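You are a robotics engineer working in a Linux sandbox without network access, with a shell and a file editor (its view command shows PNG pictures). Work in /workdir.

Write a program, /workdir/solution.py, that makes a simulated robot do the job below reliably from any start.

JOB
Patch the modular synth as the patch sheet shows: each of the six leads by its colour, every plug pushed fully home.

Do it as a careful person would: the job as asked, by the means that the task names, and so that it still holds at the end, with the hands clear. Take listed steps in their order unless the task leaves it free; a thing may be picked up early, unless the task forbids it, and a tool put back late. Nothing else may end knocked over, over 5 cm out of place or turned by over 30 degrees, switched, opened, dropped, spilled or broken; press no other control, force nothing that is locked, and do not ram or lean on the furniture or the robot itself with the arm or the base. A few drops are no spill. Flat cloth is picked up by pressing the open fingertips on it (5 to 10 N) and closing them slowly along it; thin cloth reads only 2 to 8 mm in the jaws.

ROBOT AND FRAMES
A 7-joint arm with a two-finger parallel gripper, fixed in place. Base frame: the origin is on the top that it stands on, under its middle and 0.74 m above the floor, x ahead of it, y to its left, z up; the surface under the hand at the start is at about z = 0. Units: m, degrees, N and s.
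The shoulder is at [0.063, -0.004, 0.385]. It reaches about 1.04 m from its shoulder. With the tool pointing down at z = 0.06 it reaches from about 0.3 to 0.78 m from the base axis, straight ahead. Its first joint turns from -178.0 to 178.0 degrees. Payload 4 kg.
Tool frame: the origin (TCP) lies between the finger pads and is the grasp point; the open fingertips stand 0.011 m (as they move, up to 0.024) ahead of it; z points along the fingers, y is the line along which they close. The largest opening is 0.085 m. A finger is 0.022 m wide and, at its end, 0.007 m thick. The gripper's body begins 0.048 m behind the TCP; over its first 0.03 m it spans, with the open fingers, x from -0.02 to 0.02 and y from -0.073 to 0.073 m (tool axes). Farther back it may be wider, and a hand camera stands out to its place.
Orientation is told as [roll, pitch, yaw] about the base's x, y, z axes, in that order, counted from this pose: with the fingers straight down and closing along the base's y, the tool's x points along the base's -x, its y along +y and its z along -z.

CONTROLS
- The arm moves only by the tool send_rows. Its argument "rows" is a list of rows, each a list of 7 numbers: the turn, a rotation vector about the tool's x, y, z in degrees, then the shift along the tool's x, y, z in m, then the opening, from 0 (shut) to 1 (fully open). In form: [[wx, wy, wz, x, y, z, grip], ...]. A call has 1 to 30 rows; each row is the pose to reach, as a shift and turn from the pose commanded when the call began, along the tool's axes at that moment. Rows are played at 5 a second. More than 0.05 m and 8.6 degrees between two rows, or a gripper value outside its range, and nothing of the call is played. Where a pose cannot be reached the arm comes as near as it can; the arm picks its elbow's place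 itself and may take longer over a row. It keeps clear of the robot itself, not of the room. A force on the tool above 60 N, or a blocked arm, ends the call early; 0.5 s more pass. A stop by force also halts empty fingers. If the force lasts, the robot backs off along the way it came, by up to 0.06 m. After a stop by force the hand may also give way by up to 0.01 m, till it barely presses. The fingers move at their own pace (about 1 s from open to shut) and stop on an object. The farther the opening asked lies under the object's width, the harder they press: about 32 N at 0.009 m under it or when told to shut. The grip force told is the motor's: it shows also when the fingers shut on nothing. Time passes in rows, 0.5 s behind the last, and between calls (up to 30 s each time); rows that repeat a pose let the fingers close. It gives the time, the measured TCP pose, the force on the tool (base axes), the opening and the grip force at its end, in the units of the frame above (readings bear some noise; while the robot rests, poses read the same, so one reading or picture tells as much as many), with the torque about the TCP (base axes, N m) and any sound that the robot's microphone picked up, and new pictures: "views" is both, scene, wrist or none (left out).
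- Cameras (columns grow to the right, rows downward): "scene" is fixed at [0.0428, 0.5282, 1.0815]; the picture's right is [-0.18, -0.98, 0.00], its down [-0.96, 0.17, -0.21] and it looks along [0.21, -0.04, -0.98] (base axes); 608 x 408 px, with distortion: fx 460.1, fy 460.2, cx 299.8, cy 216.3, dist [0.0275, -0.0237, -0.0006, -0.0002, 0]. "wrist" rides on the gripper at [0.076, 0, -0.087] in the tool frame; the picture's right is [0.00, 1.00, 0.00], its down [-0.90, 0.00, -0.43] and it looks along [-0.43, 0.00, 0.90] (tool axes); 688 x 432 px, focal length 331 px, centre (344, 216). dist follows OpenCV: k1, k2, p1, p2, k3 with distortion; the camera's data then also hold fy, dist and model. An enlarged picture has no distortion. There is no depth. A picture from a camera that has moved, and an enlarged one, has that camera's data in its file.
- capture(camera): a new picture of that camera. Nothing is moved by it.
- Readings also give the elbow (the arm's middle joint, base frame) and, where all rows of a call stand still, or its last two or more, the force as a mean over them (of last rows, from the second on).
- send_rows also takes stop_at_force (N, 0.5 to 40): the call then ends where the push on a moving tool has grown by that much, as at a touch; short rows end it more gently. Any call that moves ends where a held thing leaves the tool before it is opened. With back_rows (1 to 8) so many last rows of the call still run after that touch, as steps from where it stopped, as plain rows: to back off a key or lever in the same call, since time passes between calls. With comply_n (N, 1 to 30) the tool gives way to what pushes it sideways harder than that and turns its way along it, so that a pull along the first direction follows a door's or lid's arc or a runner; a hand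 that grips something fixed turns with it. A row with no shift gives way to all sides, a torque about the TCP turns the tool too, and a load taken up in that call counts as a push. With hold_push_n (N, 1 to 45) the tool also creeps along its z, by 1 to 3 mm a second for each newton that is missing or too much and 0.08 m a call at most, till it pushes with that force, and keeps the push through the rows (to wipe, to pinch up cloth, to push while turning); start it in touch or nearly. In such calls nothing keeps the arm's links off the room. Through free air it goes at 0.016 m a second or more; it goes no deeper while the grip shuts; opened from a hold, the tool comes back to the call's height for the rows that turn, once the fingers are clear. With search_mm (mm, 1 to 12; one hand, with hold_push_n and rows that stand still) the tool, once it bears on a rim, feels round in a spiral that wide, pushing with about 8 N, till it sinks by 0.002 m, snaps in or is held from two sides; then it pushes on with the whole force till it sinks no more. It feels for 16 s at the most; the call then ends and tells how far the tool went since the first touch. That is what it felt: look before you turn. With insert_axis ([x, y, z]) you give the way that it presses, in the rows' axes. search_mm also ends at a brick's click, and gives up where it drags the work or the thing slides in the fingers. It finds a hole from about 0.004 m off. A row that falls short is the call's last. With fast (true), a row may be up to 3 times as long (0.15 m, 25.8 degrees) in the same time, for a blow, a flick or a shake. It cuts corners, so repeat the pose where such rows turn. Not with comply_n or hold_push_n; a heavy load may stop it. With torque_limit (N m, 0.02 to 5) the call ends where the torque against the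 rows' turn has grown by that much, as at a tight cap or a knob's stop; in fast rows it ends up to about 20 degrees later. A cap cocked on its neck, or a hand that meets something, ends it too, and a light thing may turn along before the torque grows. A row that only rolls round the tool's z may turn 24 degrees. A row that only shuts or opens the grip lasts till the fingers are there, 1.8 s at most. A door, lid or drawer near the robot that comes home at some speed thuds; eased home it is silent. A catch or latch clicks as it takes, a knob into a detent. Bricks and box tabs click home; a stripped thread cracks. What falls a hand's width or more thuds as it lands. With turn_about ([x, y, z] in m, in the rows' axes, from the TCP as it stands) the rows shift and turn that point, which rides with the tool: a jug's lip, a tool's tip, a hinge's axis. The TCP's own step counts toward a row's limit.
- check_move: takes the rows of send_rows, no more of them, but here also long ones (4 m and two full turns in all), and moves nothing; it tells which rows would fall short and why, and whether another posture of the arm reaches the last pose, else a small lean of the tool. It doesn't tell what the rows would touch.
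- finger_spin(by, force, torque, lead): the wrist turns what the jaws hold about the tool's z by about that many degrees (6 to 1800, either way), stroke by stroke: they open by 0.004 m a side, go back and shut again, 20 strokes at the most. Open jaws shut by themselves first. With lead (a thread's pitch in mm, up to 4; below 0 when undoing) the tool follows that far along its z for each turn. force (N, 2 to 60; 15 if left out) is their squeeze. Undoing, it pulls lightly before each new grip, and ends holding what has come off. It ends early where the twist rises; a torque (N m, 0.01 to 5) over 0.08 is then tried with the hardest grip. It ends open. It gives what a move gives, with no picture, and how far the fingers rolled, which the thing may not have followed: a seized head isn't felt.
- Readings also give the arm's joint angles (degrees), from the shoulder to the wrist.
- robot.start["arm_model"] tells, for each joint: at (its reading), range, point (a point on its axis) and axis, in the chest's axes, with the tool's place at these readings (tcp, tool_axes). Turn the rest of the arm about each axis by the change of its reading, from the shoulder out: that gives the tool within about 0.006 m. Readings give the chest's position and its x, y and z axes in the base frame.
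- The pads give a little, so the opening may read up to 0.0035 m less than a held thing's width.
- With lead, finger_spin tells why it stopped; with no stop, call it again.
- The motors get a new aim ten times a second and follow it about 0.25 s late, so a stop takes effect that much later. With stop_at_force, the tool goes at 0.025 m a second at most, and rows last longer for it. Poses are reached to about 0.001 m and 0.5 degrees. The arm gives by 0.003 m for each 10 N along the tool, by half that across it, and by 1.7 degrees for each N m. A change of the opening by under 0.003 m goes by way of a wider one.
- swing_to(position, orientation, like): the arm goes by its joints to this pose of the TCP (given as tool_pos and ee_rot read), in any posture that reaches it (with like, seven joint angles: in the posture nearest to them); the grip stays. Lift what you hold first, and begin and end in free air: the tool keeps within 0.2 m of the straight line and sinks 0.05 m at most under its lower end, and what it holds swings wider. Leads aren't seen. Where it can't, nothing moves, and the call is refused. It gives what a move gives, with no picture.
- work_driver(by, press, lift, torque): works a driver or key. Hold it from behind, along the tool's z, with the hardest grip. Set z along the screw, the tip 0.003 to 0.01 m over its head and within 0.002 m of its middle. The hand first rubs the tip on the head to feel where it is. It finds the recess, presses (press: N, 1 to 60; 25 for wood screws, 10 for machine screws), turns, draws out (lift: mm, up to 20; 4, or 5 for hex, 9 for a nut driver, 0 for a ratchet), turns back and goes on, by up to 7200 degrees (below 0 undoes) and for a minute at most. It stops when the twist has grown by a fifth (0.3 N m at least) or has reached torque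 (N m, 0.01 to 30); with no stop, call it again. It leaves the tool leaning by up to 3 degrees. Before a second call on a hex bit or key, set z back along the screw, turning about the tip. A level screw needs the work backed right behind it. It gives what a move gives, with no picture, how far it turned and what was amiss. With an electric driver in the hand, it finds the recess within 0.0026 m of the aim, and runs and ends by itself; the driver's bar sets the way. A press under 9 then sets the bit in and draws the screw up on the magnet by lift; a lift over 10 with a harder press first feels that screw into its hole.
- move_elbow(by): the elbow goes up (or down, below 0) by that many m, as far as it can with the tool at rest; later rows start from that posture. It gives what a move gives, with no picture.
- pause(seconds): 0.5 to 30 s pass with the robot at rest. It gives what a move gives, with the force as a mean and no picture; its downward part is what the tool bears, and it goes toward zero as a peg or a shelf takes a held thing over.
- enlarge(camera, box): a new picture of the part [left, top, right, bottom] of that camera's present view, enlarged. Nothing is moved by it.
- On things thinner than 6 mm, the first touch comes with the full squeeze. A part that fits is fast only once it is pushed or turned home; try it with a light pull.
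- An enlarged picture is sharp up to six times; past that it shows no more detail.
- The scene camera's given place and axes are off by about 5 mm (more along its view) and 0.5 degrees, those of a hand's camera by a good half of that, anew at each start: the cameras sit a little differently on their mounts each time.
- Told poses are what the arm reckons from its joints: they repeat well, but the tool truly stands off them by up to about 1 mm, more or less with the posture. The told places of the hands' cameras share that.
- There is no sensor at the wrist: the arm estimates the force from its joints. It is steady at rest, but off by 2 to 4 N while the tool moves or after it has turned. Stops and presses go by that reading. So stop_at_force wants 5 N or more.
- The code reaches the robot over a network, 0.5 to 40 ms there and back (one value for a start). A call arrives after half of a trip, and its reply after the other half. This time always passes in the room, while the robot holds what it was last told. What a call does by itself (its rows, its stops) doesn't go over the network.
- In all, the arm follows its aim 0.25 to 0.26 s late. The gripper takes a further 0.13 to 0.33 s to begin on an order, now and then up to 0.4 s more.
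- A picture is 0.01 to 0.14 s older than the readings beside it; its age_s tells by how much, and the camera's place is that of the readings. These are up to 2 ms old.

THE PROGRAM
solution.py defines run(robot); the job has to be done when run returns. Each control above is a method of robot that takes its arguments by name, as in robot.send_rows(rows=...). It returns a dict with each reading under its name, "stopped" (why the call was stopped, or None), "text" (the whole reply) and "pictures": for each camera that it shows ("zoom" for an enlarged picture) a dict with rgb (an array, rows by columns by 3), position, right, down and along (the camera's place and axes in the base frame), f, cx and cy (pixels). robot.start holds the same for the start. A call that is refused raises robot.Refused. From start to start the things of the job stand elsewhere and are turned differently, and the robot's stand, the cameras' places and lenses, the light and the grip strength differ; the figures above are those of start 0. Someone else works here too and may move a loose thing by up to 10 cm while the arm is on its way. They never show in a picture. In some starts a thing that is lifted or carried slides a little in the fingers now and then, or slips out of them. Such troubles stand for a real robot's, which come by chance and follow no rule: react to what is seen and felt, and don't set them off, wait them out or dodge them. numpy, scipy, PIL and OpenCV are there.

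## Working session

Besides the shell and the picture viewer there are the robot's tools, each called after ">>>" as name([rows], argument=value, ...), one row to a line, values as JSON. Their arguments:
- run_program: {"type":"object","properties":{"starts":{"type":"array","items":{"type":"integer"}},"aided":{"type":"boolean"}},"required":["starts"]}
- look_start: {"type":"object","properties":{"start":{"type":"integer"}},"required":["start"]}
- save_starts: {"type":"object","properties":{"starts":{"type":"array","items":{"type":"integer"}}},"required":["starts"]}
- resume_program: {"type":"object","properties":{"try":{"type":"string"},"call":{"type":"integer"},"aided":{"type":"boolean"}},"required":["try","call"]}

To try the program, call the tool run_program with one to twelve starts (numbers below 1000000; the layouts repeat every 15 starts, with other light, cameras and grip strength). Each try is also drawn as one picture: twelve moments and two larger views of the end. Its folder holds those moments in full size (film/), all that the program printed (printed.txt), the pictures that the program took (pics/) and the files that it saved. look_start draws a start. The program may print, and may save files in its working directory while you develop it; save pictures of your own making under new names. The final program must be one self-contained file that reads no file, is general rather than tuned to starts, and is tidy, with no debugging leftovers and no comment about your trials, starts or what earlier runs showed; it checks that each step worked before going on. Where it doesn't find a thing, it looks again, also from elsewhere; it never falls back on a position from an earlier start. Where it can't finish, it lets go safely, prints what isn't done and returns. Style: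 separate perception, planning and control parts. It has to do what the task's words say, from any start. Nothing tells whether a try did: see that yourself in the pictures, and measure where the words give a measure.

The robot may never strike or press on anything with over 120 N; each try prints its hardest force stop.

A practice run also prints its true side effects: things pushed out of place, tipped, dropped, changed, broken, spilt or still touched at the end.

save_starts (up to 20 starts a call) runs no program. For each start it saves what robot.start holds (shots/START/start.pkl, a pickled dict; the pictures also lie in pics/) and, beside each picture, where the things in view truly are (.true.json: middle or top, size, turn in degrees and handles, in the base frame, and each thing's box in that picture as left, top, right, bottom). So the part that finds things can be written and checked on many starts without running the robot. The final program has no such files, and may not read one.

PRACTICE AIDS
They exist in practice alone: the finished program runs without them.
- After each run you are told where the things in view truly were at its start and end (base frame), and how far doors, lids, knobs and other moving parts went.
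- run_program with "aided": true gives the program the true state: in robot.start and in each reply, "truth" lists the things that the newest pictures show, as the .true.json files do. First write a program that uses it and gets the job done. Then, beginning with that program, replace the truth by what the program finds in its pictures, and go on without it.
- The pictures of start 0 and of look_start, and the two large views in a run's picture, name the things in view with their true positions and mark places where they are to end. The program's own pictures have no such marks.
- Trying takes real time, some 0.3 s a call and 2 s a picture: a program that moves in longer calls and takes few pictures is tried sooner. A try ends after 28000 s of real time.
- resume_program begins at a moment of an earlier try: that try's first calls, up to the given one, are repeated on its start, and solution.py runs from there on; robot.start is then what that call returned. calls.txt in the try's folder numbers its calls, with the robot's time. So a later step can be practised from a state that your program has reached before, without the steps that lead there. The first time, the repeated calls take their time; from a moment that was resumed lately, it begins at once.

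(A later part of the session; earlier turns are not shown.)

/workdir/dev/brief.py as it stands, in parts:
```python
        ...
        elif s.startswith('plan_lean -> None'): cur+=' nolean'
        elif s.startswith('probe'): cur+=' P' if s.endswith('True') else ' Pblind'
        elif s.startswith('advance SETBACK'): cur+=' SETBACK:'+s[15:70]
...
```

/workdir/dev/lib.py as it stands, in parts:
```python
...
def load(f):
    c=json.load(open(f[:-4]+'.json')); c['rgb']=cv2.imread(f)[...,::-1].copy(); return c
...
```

>>> run_program(starts=[51144,51112,1043,403,309,212], aided=true)

```text
start 51144: the program ran to its end; ended at 721 s after 399 calls; force stops 0; side effects: none; picture: runs/033_start51144/film.png
truly, at the start (base frame, m): yellow patch lead middle [0.491, -0.286, 0.012]; yellow patch plug middle [0.452, -0.159, 0.014], turned -163.0 degrees; yellow patch plug middle [0.529, -0.413, 0.014], turned -163.0 degrees; green patch lead middle [0.529, -0.274, 0.012]; green patch plug middle [0.49, -0.147, 0.014], turned -163.0 degrees; green patch plug middle [0.567, -0.402, 0.014], turned -163.0 degrees; red patch lead middle [0.567, -0.263, 0.012]; red patch plug middle [0.529, -0.136, 0.014], turned -163.0 degrees; red patch plug middle [0.606, -0.39, 0.014], turned -163.0 degrees; blue patch lead middle [0.606, -0.251, 0.012]; blue patch plug middle [0.567, -0.124, 0.014], turned -163.0 degrees; blue patch plug middle [0.644, -0.378, 0.014], turned -163.0 degrees; orange patch lead middle [0.644, -0.24, 0.012]; orange patch plug middle [0.605, -0.112, 0.014], turned -163.0 degrees; orange patch plug middle [0.682, -0.367, 0.014], turned -163.0 degrees; purple patch lead middle [0.682, -0.228, 0.012]
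truly, at the end (base frame, m): yellow patch lead middle [0.325, -0.193, 0.123]; yellow patch plug middle [0.306, -0.237, 0.064], turned 104.0 degrees; yellow patch plug middle [0.361, -0.197, 0.064], turned -155.0 degrees; green patch lead middle [0.294, -0.194, 0.126]; green patch plug middle [0.333, -0.197, 0.064], turned 54.0 degrees; green patch plug middle [0.249, -0.238, 0.064], turned 163.0 degrees; red patch lead middle [0.239, -0.194, 0.125]; red patch plug middle [0.277, -0.197, 0.064], turned 40.0 degrees; red patch plug middle [0.193, -0.238, 0.064], turned -154.0 degrees; blue patch lead middle [0.22, -0.195, 0.091]; blue patch plug middle [0.249, -0.198, 0.064], turned 60.0 degrees; blue patch plug middle [0.166, -0.238, 0.064], turned -154.0 degrees; orange patch lead middle [0.151, -0.193, 0.127]; orange patch plug middle [0.165, -0.198, 0.064], turned 60.0 degrees; orange patch plug middle [0.137, -0.239, 0.064], turned 163.0 degrees; purple patch lead middle [0.166, -0.199, 0.126]
All six leads are patched.

start 51112: the program ran to its end; ended at 729 s after 396 calls; force stops 0; side effects: none; picture: runs/033_start51112/film.png
truly, at the start (base frame, m): yellow patch lead middle [0.346, 0.41, 0.012]; yellow patch plug middle [0.213, 0.403, 0.014], turned -87.0 degrees; yellow patch plug middle [0.479, 0.417, 0.014], turned -87.0 degrees; green patch lead middle [0.344, 0.45, 0.012]; green patch plug middle [0.211, 0.443, 0.014], turned -87.0 degrees; green patch plug middle [0.476, 0.457, 0.014], turned -87.0 degrees; red patch lead middle [0.342, 0.49, 0.012]; red patch plug middle [0.209, 0.483, 0.014], turned -87.0 degrees; red patch plug middle [0.474, 0.497, 0.014], turned -87.0 degrees; blue patch lead middle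 [0.339, 0.53, 0.012]; blue patch plug middle [0.207, 0.523, 0.014], turned -87.0 degrees; blue patch plug middle [0.472, 0.537, 0.014], turned -87.0 degrees; orange patch lead middle [0.337, 0.57, 0.012]; orange patch plug middle [0.205, 0.563, 0.014], turned -87.0 degrees; orange patch plug middle [0.47, 0.577, 0.014], turned -87.0 degrees; purple patch lead middle [0.335, 0.61, 0.012]
truly, at the end (base frame, m): yellow patch lead middle [0.24, 0.263, 0.122]; yellow patch plug middle [0.285, 0.24, 0.064], turned -170.0 degrees; yellow patch plug middle [0.246, 0.297, 0.064], turned -65.0 degrees; green patch lead middle [0.24, 0.229, 0.125]; green patch plug middle [0.246, 0.269, 0.064], turned 145.0 degrees; green patch plug middle [0.283, 0.184, 0.064], turned -110.0 degrees; red patch lead middle [0.239, 0.174, 0.125]; red patch plug middle [0.244, 0.213, 0.064], turned 141.0 degrees; red patch plug middle [0.282, 0.128, 0.064], turned -63.0 degrees; blue patch lead middle [0.239, 0.156, 0.095]; blue patch plug middle [0.243, 0.185, 0.064], turned 147.0 degrees; blue patch plug middle [0.281, 0.1, 0.064], turned -69.0 degrees; orange patch lead middle [0.235, 0.086, 0.127]; orange patch plug middle [0.241, 0.101, 0.064], turned 159.0 degrees; orange patch plug middle [0.28, 0.072, 0.064], turned -108.0 degrees; purple patch lead middle [0.242, 0.102, 0.126]
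All six leads are patched.

start 1043: the program ran to its end; ended at 726 s after 391 calls; force stops 0; side effects: none; picture: runs/033_start1043/film.png
truly, at the start (base frame, m): yellow patch lead middle [0.281, 0.43, 0.012]; yellow patch plug middle [0.149, 0.419, 0.014], turned -85.0 degrees; yellow patch plug middle [0.414, 0.441, 0.014], turned -85.0 degrees; green patch lead middle [0.278, 0.47, 0.012]; green patch plug middle [0.146, 0.459, 0.014], turned -85.0 degrees; green patch plug middle [0.411, 0.48, 0.014], turned -85.0 degrees; red patch lead middle [0.275, 0.51, 0.012]; red patch plug middle [0.142, 0.499, 0.014], turned -85.0 degrees; red patch plug middle [0.407, 0.52, 0.014], turned -85.0 degrees; blue patch lead middle [0.272, 0.55, 0.012]; blue patch plug middle [0.139, 0.539, 0.014], turned -85.0 degrees; blue patch plug middle [0.404, 0.56, 0.014], turned -85.0 degrees; orange patch lead middle [0.269, 0.589, 0.012]; orange patch plug middle [0.136, 0.579, 0.014], turned -85.0 degrees; orange patch plug middle [0.401, 0.6, 0.014], turned -85.0 degrees; purple patch lead middle [0.265, 0.629, 0.012]
truly, at the end (base frame, m): yellow patch lead middle [0.221, 0.274, 0.122]; yellow patch plug middle [0.267, 0.255, 0.064], turned -168.0 degrees; yellow patch plug middle [0.226, 0.31, 0.064], turned -64.0 degrees; green patch lead middle [0.223, 0.242, 0.126]; green patch plug middle [0.227, 0.282, 0.064], turned 150.0 degrees; green patch plug middle [0.267, 0.198, 0.064], turned -105.0 degrees; red patch lead middle [0.224, 0.188, 0.125]; red patch plug middle [0.227, 0.226, 0.064], turned 143.0 degrees; red patch plug middle [0.268, 0.142, 0.064], turned -66.0 degrees; blue patch lead middle [0.225, 0.169, 0.093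]; blue patch plug middle [0.227, 0.198, 0.064], turned 148.0 degrees; blue patch plug middle [0.268, 0.114, 0.064], turned -67.0 degrees; orange patch lead middle [0.223, 0.099, 0.127]; orange patch plug middle [0.228, 0.114, 0.064], turned 157.0 degrees; orange patch plug middle [0.268, 0.086, 0.064], turned -106.0 degrees; purple patch lead middle [0.229, 0.115, 0.126]
All six leads are patched.

start 403: the program ran to its end; ended at 726 s after 405 calls; force stops 0; side effects: none; picture: runs/033_start403/film.png
truly, at the start (base frame, m): yellow patch lead middle [0.306, 0.433, 0.012]; yellow patch plug middle [0.173, 0.437, 0.014], turned -92.0 degrees; yellow patch plug middle [0.439, 0.429, 0.014], turned -92.0 degrees; green patch lead middle [0.307, 0.473, 0.012]; green patch plug middle [0.175, 0.477, 0.014], turned -92.0 degrees; green patch plug middle [0.44, 0.469, 0.014], turned -92.0 degrees; red patch lead middle [0.309, 0.514, 0.012]; red patch plug middle [0.176, 0.517, 0.014], turned -92.0 degrees; red patch plug middle [0.442, 0.509, 0.014], turned -92.0 degrees; blue patch lead middle [0.31, 0.553, 0.012]; blue patch plug middle [0.177, 0.557, 0.014], turned -92.0 degrees; blue patch plug middle [0.443, 0.549, 0.014], turned -92.0 degrees; orange patch lead middle [0.311, 0.593, 0.012]; orange patch plug middle [0.178, 0.597, 0.014], turned -92.0 degrees; orange patch plug middle [0.444, 0.589, 0.014], turned -92.0 degrees; purple patch lead middle [0.312, 0.633, 0.012]
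truly, at the end (base frame, m): yellow patch lead middle [0.217, 0.267, 0.121]; yellow patch plug middle [0.268, 0.25, 0.064], turned -158.0 degrees; yellow patch plug middle [0.218, 0.296, 0.064], turned -52.0 degrees; green patch lead middle [0.229, 0.229, 0.127]; green patch plug middle [0.223, 0.269, 0.064], turned 157.0 degrees; green patch plug middle [0.28, 0.194, 0.064], turned -98.0 degrees; red patch lead middle [0.239, 0.175, 0.125]; red patch plug middle [0.235, 0.214, 0.064], turned 150.0 degrees; red patch plug middle [0.291, 0.139, 0.064], turned -52.0 degrees; blue patch lead middle [0.243, 0.157, 0.096]; blue patch plug middle [0.24, 0.186, 0.064], turned 158.0 degrees; blue patch plug middle [0.297, 0.112, 0.064], turned -54.0 degrees; orange patch lead middle [0.254, 0.089, 0.127]; orange patch plug middle [0.257, 0.104, 0.064], turned 159.0 degrees; orange patch plug middle [0.302, 0.085, 0.064], turned -95.0 degrees; purple patch lead middle [0.258, 0.105, 0.125]
All six leads are patched.

start 309: the program ran to its end; ended at 714 s after 399 calls; force stops 0; side effects: none; picture: runs/033_start309/film.png
truly, at the start (base frame, m): yellow patch lead middle [0.491, -0.286, 0.012]; yellow patch plug middle [0.452, -0.159, 0.014], turned -163.0 degrees; yellow patch plug middle [0.529, -0.413, 0.014], turned -163.0 degrees; green patch lead middle [0.529, -0.274, 0.012]; green patch plug middle [0.49, -0.147, 0.014], turned -163.0 degrees; green patch plug middle [0.567, -0.402, 0.014], turned -163.0 degrees; red patch lead middle [0.567, -0.263, 0.012]; red patch plug middle [0.529, -0.136, 0.014], turned -163.0 degrees; red patch plug middle [0.606, -0.39, 0.014], turned -163.0 degrees; blue patch lead middle [0.606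, -0.251, 0.012]; blue patch plug middle [0.567, -0.124, 0.014], turned -163.0 degrees; blue patch plug middle [0.644, -0.378, 0.014], turned -163.0 degrees; orange patch lead middle [0.644, -0.24, 0.012]; orange patch plug middle [0.605, -0.112, 0.014], turned -163.0 degrees; orange patch plug middle [0.682, -0.367, 0.014], turned -163.0 degrees; purple patch lead middle [0.682, -0.228, 0.012]
truly, at the end (base frame, m): yellow patch lead middle [0.323, -0.194, 0.125]; yellow patch plug middle [0.306, -0.237, 0.065], turned 102.0 degrees; yellow patch plug middle [0.361, -0.197, 0.064], turned -153.0 degrees; green patch lead middle [0.294, -0.195, 0.127]; green patch plug middle [0.249, -0.238, 0.064], turned 162.0 degrees; red patch lead middle [0.239, -0.195, 0.125]; red patch plug middle [0.277, -0.197, 0.064], turned 39.0 degrees; red patch plug middle [0.193, -0.238, 0.064], turned -153.0 degrees; blue patch lead middle [0.22, -0.194, 0.098]; blue patch plug middle [0.249, -0.198, 0.064], turned 59.0 degrees; blue patch plug middle [0.166, -0.238, 0.064], turned -155.0 degrees; orange patch lead middle [0.151, -0.193, 0.127]; orange patch plug middle [0.165, -0.198, 0.064], turned 59.0 degrees; orange patch plug middle [0.137, -0.239, 0.064], turned 164.0 degrees; purple patch lead middle [0.166, -0.198, 0.125]; purple patch plug middle [0.221, -0.198, 0.064], turned 43.0 degrees
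All six leads are patched.

start 212: the program ran to its end; ended at 762 s after 425 calls; force stops 0; side effects: none; picture: runs/033_start212/film.png
truly, at the start (base frame, m): yellow patch lead middle [0.297, 0.437, 0.012]; yellow patch plug middle [0.165, 0.453, 0.014], turned -97.0 degrees; yellow patch plug middle [0.429, 0.42, 0.014], turned -97.0 degrees; green patch lead middle [0.302, 0.476, 0.012]; green patch plug middle [0.17, 0.493, 0.014], turned -97.0 degrees; green patch plug middle [0.434, 0.46, 0.014], turned -97.0 degrees; red patch lead middle [0.307, 0.516, 0.012]; red patch plug middle [0.175, 0.532, 0.014], turned -97.0 degrees; red patch plug middle [0.439, 0.499, 0.014], turned -97.0 degrees; blue patch lead middle [0.312, 0.556, 0.012]; blue patch plug middle [0.18, 0.572, 0.014], turned -97.0 degrees; blue patch plug middle [0.444, 0.539, 0.014], turned -97.0 degrees; orange patch lead middle [0.317, 0.595, 0.012]; orange patch plug middle [0.185, 0.612, 0.014], turned -97.0 degrees; orange patch plug middle [0.449, 0.579, 0.014], turned -97.0 degrees; purple patch lead middle [0.322, 0.635, 0.012]
truly, at the end (base frame, m): yellow patch lead middle [0.237, 0.264, 0.12]; yellow patch plug middle [0.288, 0.249, 0.064], turned -155.0 degrees; yellow patch plug middle [0.238, 0.295, 0.064], turned -51.0 degrees; green patch lead middle [0.248, 0.228, 0.126]; green patch plug middle [0.243, 0.268, 0.064], turned 163.0 degrees; green patch plug middle [0.3, 0.194, 0.064], turned -96.0 degrees; red patch lead middle [0.26, 0.175, 0.125]; red patch plug middle [0.255, 0.213, 0.064], turned 148.0 degrees; red patch plug middle [0.312, 0.139, 0.064], turned -52.0 degrees; blue patch lead middle [0.263, 0.156, 0.095];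 blue patch plug middle [0.261, 0.185, 0.064], turned 159.0 degrees; blue patch plug middle [0.317, 0.111, 0.064], turned -53.0 degrees; orange patch lead middle [0.277, 0.09, 0.129]; orange patch plug middle [0.278, 0.103, 0.064], turned 161.0 degrees; orange patch plug middle [0.323, 0.084, 0.064], turned -94.0 degrees; purple patch lead middle [0.279, 0.105, 0.127]
Setback: the purple plug slipped on its way.
All six leads are patched.
```

```bash
cd /workdir; sed -i "s/s.startswith('probe')/s.startswith('enter')/" dev/brief.py; python dev/brief.py $(cd runs; ls -d 033_*); grep -c "read_sheet" runs/033_*/log.txt; python - <<'E'
import pickle,glob,numpy as np
for r in sorted(glob.glob('runs/033_*')):
    fs=sorted(glob.glob(r+'/v*.pkl')); print(r,[pickle.load(open(f,'rb'))['tint'].round(3) for f in (fs[1],fs[-1])])
E
```

```text
=== 033_start1043

#27 T1.1/30/0 orange (-289 176 -39) az94 dip0 s0.49  T0.6/30/0 h32,0,.40 h32,0,.28 Pblind
#52 T2.8/30/20 orange (18 43 5) az158 dip2 s0.43  T2.2/30/30 h35,9,.34 h34,9,.30 Pblind
#82 T0.8/30/0 purple (-329 173 -39) az94 dip0 s0.53  T0.7/30/0 h32,0,.36 h31,0,.26 Pblind
#109 T2.8/30/20 purple (44 24 7) az169 dip13 s0.49  T1.9/30/30 h33,1,.33 h33,0,.32 Pblind
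#139 T1.6/30/0 blue (-249 179 -40) az94 dip-0 s0.58  T1.9/30/-10 h30,-0,.39 h30,-0,.32 Pblind
#165 T3.2/30/30 T0.3/80/0 blue (-3 37 6) az156 dip3 s0.46  T2.5/30/30 h34,2,.36 h35,2,.36 Pblind
#197 T1.6/30/0 red (-209 182 -40) az94 dip0 s0.62  T1.4/30/0 h32,-1,.40 h32,-0,.31 Pblind
#223 T1.3/30/-10 red (-44 15 -20) az181 dip39 s0.46  T0.5/30/0 h30,-1,.34 h30,-1,.32 Pblind
#253 T0.9/30/0 green (-170 185 -40) az94 dip0 s0.59  T0.9/30/-10 h31,-1,.38 h32,-1,.28 Pblind
#279 T1.3/30/-10 green (-85 27 -33) az168 dip30 s0.46  T0.7/30/0 h30,-1,.33 h32,-0,.32 Pblind
#311 T1.9/30/-10 yellow (-130 188 -40) az95 dip-0 s0.53  T2.0/30/-10 h32,-0,.35 h33,-0,.26 Pblind
#339 T1.3/30/0 yellow (-168 -66 -39) az181 dip1 s0.58  T1.2/30/0 h32,-0,.36 h32,-0,.32 Pblind
=== 033_start212

#27 T1.0/30/0 orange (-234 264 -40) az71 dip1 s0.61  T0.5/30/0 h30,-0,.39 h33,-0,.36 Pblind
#52 T2.0/30/10 orange (12 39 4) az161 dip-1 s0.55  T1.2/30/10 h30,2,.32 h30,0,.49 Pblind
#84 T1.0/30/10 purple (-273 277 -40) az71 dip1 s0.56  T0.8/30/10 h32,2,.41 h32,1,.33 Pblind
#110 T2.0/30/30 purple (42 25 7) az170 dip11 s0.53  T1.1/30/20 h33,3,.36 !#133  in row 9: the held thing left the tool; the commanded pose is now the measured one SETBACK: the purple plug slipped on its way
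#140 T2.3/30/30 purple (48 23 5) az165 dip1 s0.58  T1.5/30/20 h25,1,.33 h25,0,.34 Pblind
#171 T1.5/30/0 blue (-196 251 -40) az71 dip1 s0.55  T1.3/30/0 h31,-0,.36 h31,-0,.40 Pblind
#197 T3.3/30/30 T1.1/80/0 blue (-4 24 4) az156 dip2 s0.52  T2.1/30/30 h33,0,.39 h33,0,.46 Pblind
#230 T1.5/30/0 red (-159 238 -41) az71 dip1 s0.58  T1.3/30/0 h31,0,.37 h31,0,.41 Pblind
#256 T1.0/30/10 red (-43 14 -20) az181 dip37 s0.47  T0.4/30/10 h30,3,.29 h29,2,.45 Pblind
#286 T0.8/30/0 green (-121 225 -41) az71 dip1 s0.53  T0.5/30/0 h31,0,.40 h31,0,.29 Pblind
#312 T1.2/30/20 green (-81 27 -40) az169 dip38 s0.42  T0.4/30/0 h31,0,.29 h32,-0,.37 Pblind
#346 T1.8/30/0 yellow (-83 212 -40) az71 dip1 s0.63  T1.5/30/0 h31,-0,.36 h31,0,.37 Pblind
#373 T2.1/34/0 yellow (-179 -28 -41) az169 dip2 s0.58  T1.4/30/0 h32,-0,.30 h32,-0,.42 Pblind
=== 033_start309

#27 T0.9/30/0 orange (-319 173 -40) az106 dip2 s0.59  T0.5/30/0 h32,-0,.40 h33,-0,.37 Pblind
#52 T2.4/30/10 orange (15 45 4) az160 dip0 s0.57  T1.7/30/20 h32,0,.35 h32,0,.39 Pblind
#84 T0.7/30/0 purple (-357 162 -40) az107 dip0 s0.55  T0.6/30/0 h31,0,.38 h32,-0,.39 Pblind
#111 T2.4/30/30 purple (42 28 6) az170 dip13 s0.55  T1.4/30/20 h35,-0,.40 h34,-0,.37 Pblind
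#144 T1.4/30/0 blue (-281 184 -39) az107 dip-0 s0.54  T1.4/30/0 h30,0,.42 h30,-0,.41 Pblind
#171 T3.2/30/30 T0.7/80/0 blue (-4 22 4) az157 dip-1 s0.59  T2.3/30/30 h30,2,.43 h30,1,.38 Pblind
#203 T1.4/30/0 red (-242 195 -39) az107 dip-0 s0.58  T1.3/30/0 h31,-0,.42 h32,-0,.35 Pblind
#229 T0.8/30/10 red (-44 16 -19) az181 dip37 s0.54  T0.4/30/10 h31,1,.31 h31,1,.40 Pblind
#260 T0.6/30/0 green (-204 207 -39) az106 dip-1 s0.52  T0.6/30/0 h29,0,.39 h30,0,.36 Pblind
#287 T1.2/30/20 green (-89 30 -32) az178 dip27 s0.53  T0.5/30/10 h29,-0,.35 h29,-0,.33 Pblind
#321 T1.4/30/0 yellow (-166 218 -41) az107 dip-0 s0.60  T1.3/30/0 h30,0,.36 h32,0,.40 Pblind
#347 T1.3/30/0 yellow (-177 -43 -39) az170 dip6 s0.63  T1.0/30/0 h35,0,.36 h38,-0,.41 Pblind
=== 033_start403

#26 T0.9/30/0 orange (-242 279 -40) az76 dip1 s0.61  T0.6/30/0 h30,-0,.33 h31,-0,.24 h31,-0,.24 Pblind
#56 T3.0/38/10 T1.6/80/10 orange (9 45 4) az162 dip1 s0.42  T1.5/30/10 h32,1,.31 h30,1,.42 Pblind
#87 T0.9/30/0 purple (-281 288 -40) az77 dip0 s0.57  T0.8/30/0 h30,0,.30 h30,-0,.26 Pblind
#114 T2.0/30/10 purple (43 23 6) az169 dip11 s0.41  T1.3/30/20 h35,0,.29 h33,-0,.41 Pblind
#146 T1.5/30/0 blue (-203 269 -40) az76 dip-0 s0.53  T1.4/30/0 h29,-0,.28 h32,-0,.31 Pblind
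#172 T3.3/30/30 T1.1/80/0 blue (-3 27 5) az157 dip1 s0.45  T2.2/30/30 h32,4,.34 h32,1,.40 Pblind
#204 T1.5/30/0 red (-164 260 -39) az76 dip1 s0.58  T1.4/30/0 h30,-0,.28 h31,-0,.31 Pblind
#230 T1.4/30/10 red (-43 15 -19) az180 dip37 s0.40  T0.5/30/10 h28,4,.28 h30,3,.40 Pblind
#260 T0.9/30/0 green (-125 252 -40) az76 dip2 s0.53  T0.6/30/0 h31,-0,.31 h35,-0,.23 Pblind
#287 T0.6/30/0 green (-80 27 -39) az167 dip36 s0.44  T0.5/30/10 h31,-1,.31 h32,-0,.36 Pblind
#320 T1.7/30/0 yellow (-86 242 -40) az76 dip1 s0.59  T1.5/30/0 h31,-0,.31 h34,0,.31 Pblind
#353 T2.5/34/0 yellow (-176 -17 -40) az162 dip2 s0.61  T2.0/30/0 h32,-1,.30 h31,-1,.31 Pblind
=== 033_start51112

#27 T1.0/30/0 orange (-285 215 -40) az95 dip1 s0.58  T0.5/30/0 h31,0,.37 h32,0,.29 Pblind
#52 T2.4/30/20 orange (15 33 4) az161 dip0 s0.54  T2.2/30/20 h29,0,.29 h30,0,.32 Pblind
#84 T0.8/30/0 purple (-325 212 -40) az95 dip-0 s0.51  T0.6/30/0 h30,0,.36 h30,-0,.28 Pblind
#111 T2.4/30/20 purple (43 25 7) az169 dip11 s0.48  T2.0/30/30 h35,-0,.32 h34,-0,.30 Pblind
#143 T1.5/30/0 blue (-245 219 -41) az95 dip-0 s0.57  T1.4/30/0 h30,0,.38 h31,0,.30 Pblind
#169 T3.2/30/30 T0.8/80/0 blue (-3 24 5) az157 dip-0 s0.44  T2.4/30/30 h30,2,.29 h30,1,.30 Pblind
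#201 T1.5/30/0 red (-205 222 -41) az95 dip2 s0.57  T1.3/30/0 h32,0,.35 h32,0,.29 Pblind
#227 T1.3/30/-10 red (-44 14 -19) az181 dip38 s0.45  T0.5/30/0 h31,-1,.33 h28,-1,.30 Pblind
#257 T0.9/30/-10 green (-166 225 -41) az95 dip-0 s0.54  T0.8/30/-10 h29,1,.35 h30,1,.26 Pblind
#283 T1.3/30/20 green (-89 34 -32) az178 dip29 s0.46  T0.5/30/10 h32,-0,.32 h32,-0,.28 Pblind
#317 T1.7/30/0 yellow (-126 228 -41) az94 dip1 s0.57  T1.5/30/0 h31,-1,.31 h32,-1,.31 Pblind
#344 T1.4/30/0 yellow (-177 -42 -41) az167 dip5 s0.57  T1.3/30/10 h36,-0,.29 h36,-0,.30 Pblind
=== 033_start51144

#27 T1.0/30/0 T0.9/30/0 orange (-319 174 -41) az107 dip-0 s0.33  T0.6/30/0 h30,0,.40 h31,0,.34 Pblind
#52 T2.0/30/10 orange (12 40 5) az166 dip1 s0.61  T1.5/30/20 h31,2,.32 h31,1,.37 Pblind
#84 T0.7/30/0 purple (-357 162 -39) az107 dip-0 s0.40  T0.6/30/0 h31,0,.35 h35,0,.39 Pblind
#111 T2.4/30/20 purple (43 22 6) az167 dip9 s0.49  T1.6/30/20 h31,-1,.34 h32,-1,.39 Pblind
#144 T1.4/30/0 blue (-281 185 -40) az107 dip-0 s0.58  T1.4/30/0 h33,-0,.39 h36,0,.39 Pblind
#171 T3.8/34/30 T0.9/80/0 blue (-5 35 6) az157 dip-7 s0.59  T2.8/34/30 h36,2,.36 h35,1,.47 Pblind
#203 T1.4/30/0 red (-242 196 -41) az107 dip1 s0.43  T1.3/30/0 h31,0,.39 h32,0,.37 Pblind
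#230 T0.8/30/10 red (-44 15 -20) az181 dip37 s0.53  T0.4/30/10 h31,1,.37 h31,1,.44 Pblind
#261 T0.6/30/0 green (-204 207 -40) az106 dip1 s0.45  T0.5/30/0 h31,-0,.34 h32,-0,.31 Pblind
#288 T1.2/30/10 green (-89 30 -32) az178 dip28 s0.50  T0.7/30/10 h30,-0,.38 h30,-0,.35 Pblind
#320 T1.6/30/0 yellow (-166 218 -39) az106 dip1 s0.61  T1.3/30/0 h32,-0,.35 h32,0,.33 Pblind
#347 T1.4/30/0 yellow (-176 -44 -40) az174 dip6 s0.56  T0.9/30/0 h36,-0,.36 h36,-0,.38 Pblind
runs/033_start1043/log.txt:1
runs/033_start212/log.txt:1
runs/033_start309/log.txt:1
runs/033_start403/log.txt:1
runs/033_start51112/log.txt:1
runs/033_start51144/log.txt:1
runs/033_start1043 [array([0.979, 0.975, 1.045]), array([0.979, 0.975, 1.044])]
runs/033_start212 [array([1.098, 0.981, 0.92 ]), array([1.09 , 0.983, 0.925])]
runs/033_start309 [array([0.952, 1.018, 1.027]), array([0.94 , 1.013, 1.045])]
runs/033_start403 [array([0.999, 0.991, 1.01 ]), array([1.   , 0.991, 1.009])]
runs/033_start51112 [array([0.969, 1.   , 1.031]), array([0.967, 1.   , 1.033])]
runs/033_start51144 [array([1.026, 0.999, 0.975]), array([1.021, 0.999, 0.98 ])]
```

View /workdir/runs/033_start51144/film.png

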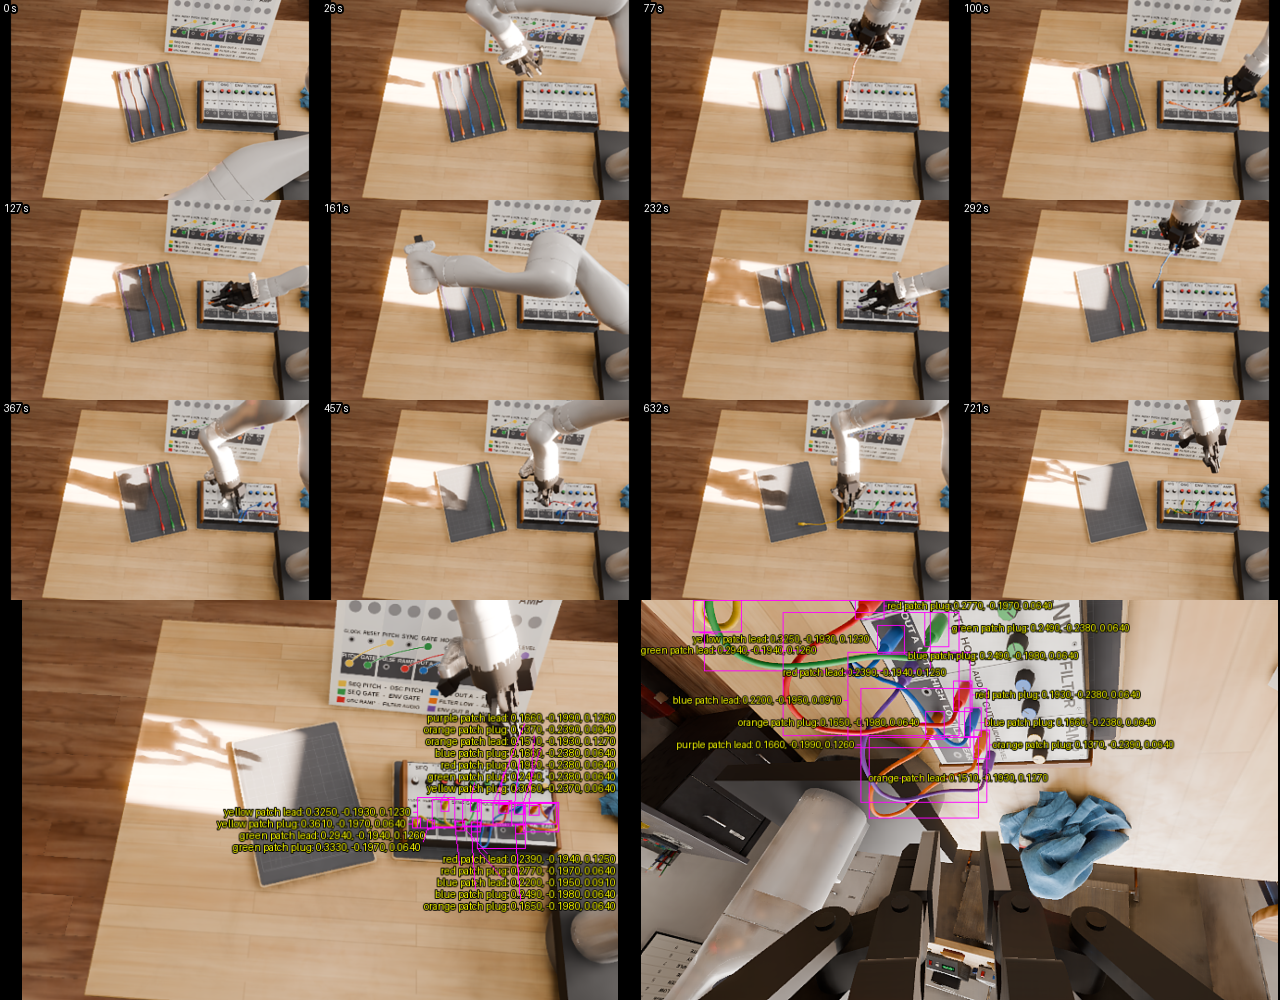

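```bash
cd /workdir; sed -i "s/if s.endswith('True') else ' Pblind'/if 'True' in s else ' Pblind'/" dev/brief.py; cat src/[a-y]_*.py > solution.py; python dev/lint.py solution.py; python -m py_compile solution.py; awk 'length>120' solution.py; grep -n "truth\|open(\|imwrite\|pickle" solution.py; md5sum solution.py; diff tmp/solution_v1.py solution.py; sed -n '1,/^class Room/p' src/m_plan.py | head -90; sed -n '/^SWIVELS/,$p' src/m_plan.py; cat src/n_path.py
```

```text
never read: ['run', '_']
never set: set()
unused in leans {'held', 'room'}
1776 lines
842fcf03986f9e7cd5ba77a7a7189926  solution.py
20,21c20,22
< # Hue of each lead, in degrees.
< HUES = {"yellow": 41.0, "green": 128.0, "red": 2.0, "blue": 212.0, "orange": 21.0, "purple": 268.0}
---
> # The hue of each lead in degrees: where the light washes it out, and where it shows in full.
> HUES = {"yellow": (35.5, 44.5), "green": (123, 137), "red": (2, 3),
>         "blue": (219, 209), "orange": (13, 25), "purple": (260, 272)}
152c153
<     """A picture with its camera; `mount` (a turn and a shift) corrects the camera's told place."""
---
>     """A picture with its camera.  `mount` (a turn and a shift) corrects the camera's told place, `tint` its colours."""
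154,155c155,156
<     def __init__(self, picture, mount=np.zeros(6)):
<         self.rgb = np.asarray(picture["rgb"], np.float32) / 255
---
>     def __init__(self, picture, mount=np.zeros(6), tint=np.ones(3)):
>         self.rgb = np.minimum(picture["rgb"] * (tint.max() / tint / 255), 1).astype(np.float32)
338c339,342
<     """How strongly each pixel shows a lead's colour, from 0 to 1."""
---
>     """How strongly each pixel shows a lead's colour, from 0 to 1.
> 
>     A camera squeezes the bright tones together, so a pale tint counts for more the nearer it is to full brightness.
>     """
341,345c345,360
<     burnt = np.clip((rgb[..., 0] - 0.95) / 0.04, 0, 1) * (hue < 70)  # a clipped red channel raises warm hues
<     off = (hue * (1 - 0.17 * burnt) - HUES[colour] + 180) % 360 - 180
<     others = (np.array([h for name, h in HUES.items() if name != colour]) - HUES[colour]) % 360
<     leeway = np.where(off > 0, min(others.min(), 70), min(360 - others.max(), 70)) * 0.5
<     return (saturation * value / (value + 0.06) * np.exp(-np.abs(off / leeway) ** 3)).astype(np.float32)
---
>     high = np.minimum(value / np.clip(np.percentile(value[::4, ::4], 99.8), 0.85, 1), 1)
>     low = high * np.minimum(1.02 - saturation, 1)
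>     depth = 1 - (low + 0.4) / (high + 0.4) * np.sqrt((1.02 - high) / (1.02 - low))
>     off = (hue - np.interp(saturation, (0, 1), HUES[colour]) + 180) % 360 - 180
>     others = (np.mean([hues for name, hues in HUES.items() if name != colour], axis=1) - np.mean(HUES[colour])) % 360
>     to_next_hue = np.minimum(np.where(off > 0, others.min(), 360 - others.max()), 70)
>     leeway = 0.45 * to_next_hue + 0.5 / (high - low + 0.02)
>     return (depth * np.exp(-np.abs(off / leeway) ** 3)).astype(np.float32)
> 
> 
> def panel_tint(views, synth):
>     """The colour cast that the bare panel shows, as a factor for each channel."""
>     points = plane_grid(synth, PANEL_U, (BAND_V[1] + 8 * MM, KNOB_V - 20 * MM), 3 * MM)
>     shown = [view.sample(view.rgb, points)[view.sample(view.visible, points) > 0.99] for view in views]
>     shades = np.vstack([np.ones(3), *shown]) + 1e-3
>     return np.median(shades / shades.mean(1, keepdims=True), axis=0)
812a828,834
>     def admits_plug(self, points):
>         """Tells where a plug's axis can lie.  It is kept well off the wooden cheeks, whose edges look like plugs."""
>         room = self.with_floor(0.0)
>         room.boxes = {name: (frame, low, np.add(high, 3 * MM * UP * name.endswith("cheek")))
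>                       for name, (frame, low, high) in self.boxes.items()}
>         return room.gap(points) > 0
> 
1277c1299
<         self.mount = np.zeros(6)
---
>         self.mount, self.tint = np.zeros(6), np.ones(3)
1359c1381
<         view = View(picture, self.mount)
---
>         view = View(picture, self.mount, self.tint)
1424a1447
>         self.arm.tint = panel_tint(self.views_of(rough.to_base(JACKS_MIDDLE), [0.45 * UP], 0.12), rough)
1457c1480
<         """Finds the synth's exact frame, and the correction of the hand camera's mount."""
---
>         """Finds the synth's exact frame, and the corrections of the hand camera's mount and colours."""
1465a1489
>                 self.arm.tint = self.arm.tint * panel_tint(views, self.synth)
1502,1503c1526
<         room = self.room.with_floor(0.0)
<         plugs = PlugFinder(views, colour).search(centre, half, top, lambda points: room.gap(points) > 0, list(hints))
---
>         plugs = PlugFinder(views, colour).search(centre, half, top, self.room.admits_plug, list(hints))
# ----------------------------------------------------------------------------------------------------
# Planning
# ----------------------------------------------------------------------------------------------------


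class Kinematics:
    """The arm's geometry.  All methods work on batches: one posture or pose to a row."""

    WRIST_ROOM = 0.29

    def __init__(self, start):
        model = start["arm_model"]
        chest = Pose(np.array(start["chest position"]), np.array(start["chest axes"]).T)
        self.reference = np.radians(model["at"])
        self.limits = np.radians(model["range"]).T
        self.points = chest.to_base(model["point"])
        self.axes = unit(model["axis"]) @ chest.R.T
        self.tool = Pose(chest.to_base(model["tcp"]), chest.R @ np.array(model["tool_axes"]).T)
        tcp, axes, joints, _ = (part[0] for part in self.forward(np.zeros((1, 7))))
        self.shoulder, self.stretched_axes = np.r_[joints[0, :2], joints[1, 2]], axes
        self.upper_arm, self.forearm, self.hand = np.diff([joints[1, 2], joints[3, 2], joints[5, 2], tcp[2]])

    def forward(self, q):
        """The tool's places and axes, and the joints' places and axes."""
        R, t = np.tile(np.eye(3), (len(q), 1, 1)), np.zeros((len(q), 3))
        points, axes = [], []
        for point, axis, angle in zip(self.points, self.axes, (q - self.reference).T):
            points.append(R @ point + t)
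            axes.append(R @ axis)
            skew = np.cross(np.eye(3), axis)
            angle = angle[:, None, None]
            R = R @ (np.eye(3) + np.sin(angle) * skew + (1 - np.cos(angle)) * (skew @ skew))
            t = points[-1] - R @ point
        return R @ self.tool.p + t, R @ self.tool.R, np.stack(points, 1), np.stack(axes, 1)

    def pose_at(self, q):
        p, R, _, _ = self.forward(q[None])
        return Pose(p[0], R[0])

    def follow(self, q, p, R, rounds=2):
        """The postures after least joint motion to nearby poses, as the arm itself picks them."""
        for _ in range(rounds):
            tcp, tool_axes, points, axes = self.forward(q)
            miss = np.concatenate([p - tcp, rotvec_of(R @ tool_axes.transpose(0, 2, 1))], -1)
            columns = np.concatenate([np.cross(axes, tcp[:, None] - points), axes], -1)
            square = columns.transpose(0, 2, 1) @ columns + 1e-5 * np.eye(6)
            q = q + (columns @ np.linalg.solve(square, miss[..., None]))[..., 0]
        return q

    def postures(self, p, R, swivels):
        """Postures for the poses, for each swivel of the elbow and both bends of the wrist.

        Returns those within the joints' ranges, and for each the index of its pose.
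        """
        index, swivel, bend = (a.ravel() for a in np.meshgrid(np.arange(len(p)), swivels, (1, -1)))
        span = (p - self.hand * R[:, :, 2] - self.shoulder)[index]
        length = np.linalg.norm(span, axis=1)
        fold = (length ** 2 - self.upper_arm ** 2 - self.forearm ** 2) / (2 * self.upper_arm * self.forearm)
        elbow = np.arccos(np.clip(fold, -1, 1))
        across = unit(np.cross(UP, span))
        hinge = across * np.cos(swivel)[:, None] + np.cross(unit(span), across) * np.sin(swivel)[:, None]
        lift = np.arctan2(self.forearm * np.sin(elbow), self.upper_arm + self.forearm * np.cos(elbow))
        upper = unit(span) * np.cos(lift)[:, None] + np.cross(unit(span), hinge) * np.sin(lift)[:, None]
        upper_axes = np.stack([np.cross(hinge, upper), hinge, upper], -1)
        fore_axes = upper_axes @ turn(np.outer(elbow, [0, 1, 0]))
        shoulder = self._ball_angles(upper_axes, np.where((upper[:, :2] * span[:, :2]).sum(1) < 0, -1, 1))
        wrist = self._ball_angles(fore_axes.transpose(0, 2, 1) @ R[index] @ self.stretched_axes.T, bend)
        q = np.column_stack([shoulder * [1, 1, -1], elbow, wrist * [-1, 1, -1]])
        keep = (self.leeway(q) > 0) & (np.abs(fold) < 0.97)
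        if not keep.any():
            return q[keep], index[keep]
        return self.follow(q[keep], p[index[keep]], R[index[keep]]), index[keep]

    @staticmethod
    def _ball_angles(R, sign):
        """Turns about z, y and z that make up R, the middle one with the given sign."""
        return np.column_stack([np.arctan2(sign * R[:, 1, 2], sign * R[:, 0, 2]),
                                sign * np.arccos(np.clip(R[:, 2, 2], -1, 1)),
                                np.arctan2(sign * R[:, 2, 1], -sign * R[:, 2, 0])])

    def uncramped(self, pose, pivot):
        """The pose, turned about a point as little as it takes to keep the wrist away from the shoulder."""
        to_wrist, to_shoulder = pose.p - self.hand * pose.R[:, 2] - pivot, self.shoulder - pivot
        a, b = np.linalg.norm([to_wrist, to_shoulder], axis=1)
        cosines = np.array([(a ** 2 + b ** 2 - self.WRIST_ROOM ** 2) / 2, to_wrist @ to_shoulder]) / (a * b)
        wanted, now = np.arccos(np.clip(cosines, -1, 1))
        return pose.turned(max(wanted - now, 0) * unit(np.cross(to_shoulder, to_wrist)), pivot)

    def leeway(self, q):
        """How far the joints keep from the ends of their ranges and from a stretched elbow."""
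SWIVELS = np.array([-50, -35, -20, -10, 0, 10, 20, 35, 50]) * DEG


def posture_cost(kinematics, q, current):
    """Prefers short swings, a raised elbow and joints well inside their ranges."""
    cramp = np.maximum(0, 1 - kinematics.leeway(q) / (15 * DEG))
    return np.abs(q - current).max(1) + 0.2 * distance(q, current) + 0.4 * q[:, 2] ** 2 + cramp ** 2


def plan_view(room, current, camera, target, wanted, opening, apart_from, lengthwise):
    """A posture in which the hand camera sees `target` from about `wanted` (a vector from the target).

    `camera` is the camera's frame on the tool.  The line of sight differs well from those in `apart_from`,
    and the picture's long side runs about along `lengthwise` if that is given.
    """
    lines = [unit(wanted)] + [heading(a * DEG, e * DEG) for e in (80, 68, 55, 42) for a in range(0, 360, 30)]
    lines = np.array([line for line in lines if line @ unit(wanted) > np.cos(40 * DEG)
                      and all(line @ unit(other) < np.cos(22 * DEG) for other in apart_from)]).reshape(-1, 3)
    which, roll, scale = (a.ravel() for a in np.meshgrid(np.arange(len(lines)), np.arange(0, 360, 20) * DEG, (1, 1.25)))
    sight = -lines[which]
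    right = unit(np.cross(sight, heading(roll)))
    aim = camera.R @ unit([0, -0.25, 1])
    on_tool = np.column_stack([camera.R[:, 0], np.cross(aim, camera.R[:, 0]), aim])
    R = np.stack([right, np.cross(sight, right), sight], -1) @ on_tool.T
    p = target - sight * (scale * np.linalg.norm(wanted))[:, None] - R @ camera.p
    q, index = room.kinematics.postures(p, R, SWIVELS[2:-2:2])
    off_line = np.arccos(np.clip(-sight[index] @ unit(wanted), -1, 1))
    cost = posture_cost(room.kinematics, q, current) + 3 * off_line + 3 * scale[index]
    if lengthwise is not None:
        cost += 12 * (1 - np.abs(right[index] @ lengthwise))
    return first_allowed(room, q[np.argsort(cost)], opening, 25 * MM)


def first_allowed(room, postures, opening, margin):
    for k in range(0, len(postures), 100):
        batch = postures[k:k + 100]
        allowed = room.allows(batch, opening, margin)
        if allowed.any():
            return batch[np.argmax(allowed)]
    return None


def plan_swing(room, start, goal, opening):
    """Postures to pass, the goal last, such that straight moves of the joints between them are free; else None."""
    kinematics = room.kinematics
    ends = kinematics.forward(np.array([start, goal]))
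    hand_margin = min(25 * MM, room.hand_gap(ends[0], ends[1], opening).min() - 5 * MM)
    arm_margin = min(0.0, room.arm_gap(start[None])[0] - 1 * MM)

    def postures(a, b):
        return np.linspace(a, b, 3 + int(np.abs(b - a).max() / (3 * DEG)))

    def free(a, b):
        p, R, _, _ = kinematics.forward(postures(a, b))
        return room.hand_gap(p, R, opening).min() > hand_margin and room.arm_gap(postures(a, b)).min() > arm_margin

    def nearly_straight(a, b):
        p = kinematics.forward(postures(a, b))[0]
        if segment_gap(p, p[0], p[-1]).max() < 0.17 and p[:, 2].min() > min(p[0, 2], p[-1, 2]) - 0.04:
            return [b]
        return nearly_straight(a, (a + b) / 2) + nearly_straight((a + b) / 2, b)

    detours = [[]]
    for rise, unfold, shares in itertools.product((10, 20, 35, 50), (0.0, 0.7), ((0.5,), (0.2, 0.8), (0.0, 0.5, 1.0))):
        lift = rise * DEG * np.array([0, -1, 0, -unfold, 0, 0, 0])
        detours.append([start + share * (goal - start) + lift for share in shares])
    scatter = np.random.default_rng(0).normal(size=(300, 7)) * np.linspace(15, 60, 300)[:, None] * DEG
    for detour in detours + [[(start + goal) / 2 + offset] for offset in scatter]:
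        route = [start, *detour, goal]
        if (kinematics.leeway(np.array(route[1:])) > 0).all() and all(map(free, route, route[1:])):
            return [q for a, b in zip(route, route[1:]) for q in nearly_straight(a, b)]
    return None


def path_rows(waypoints, step, turn_step, blend):
    """Poses along straight lines through the waypoints, the first left out, at most a step apart.

    Starts, stops and corners are smoothed by two running means over `blend` poses.
    """
    legs = zip(waypoints, waypoints[1:])
    lengths = [max(distance(a.p, b.p) / step, a.angle_to(b) / turn_step, 1e-6) for a, b in legs]
    marks = np.r_[0, np.cumsum(lengths)]
    places = np.interp(np.linspace(0, marks[-1], int(np.ceil(marks[-1])) + 1), marks, np.arange(len(marks)))
    places = np.pad(np.minimum(places, len(lengths) - 1e-9), 2 * blend - 2, "edge")
    line = [waypoints[int(place)].toward(waypoints[int(place) + 1], place % 1) for place in places]
    weights = np.convolve(np.ones(blend), np.ones(blend)) / blend ** 2
    windows = [line[k:k + len(weights)] for k in range(1, len(line) - len(weights) + 1)]
    return [Pose(weights @ [pose.p for pose in window],
                 Rotation.from_matrix([pose.R for pose in window]).mean(weights).as_matrix()) for window in windows]
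```

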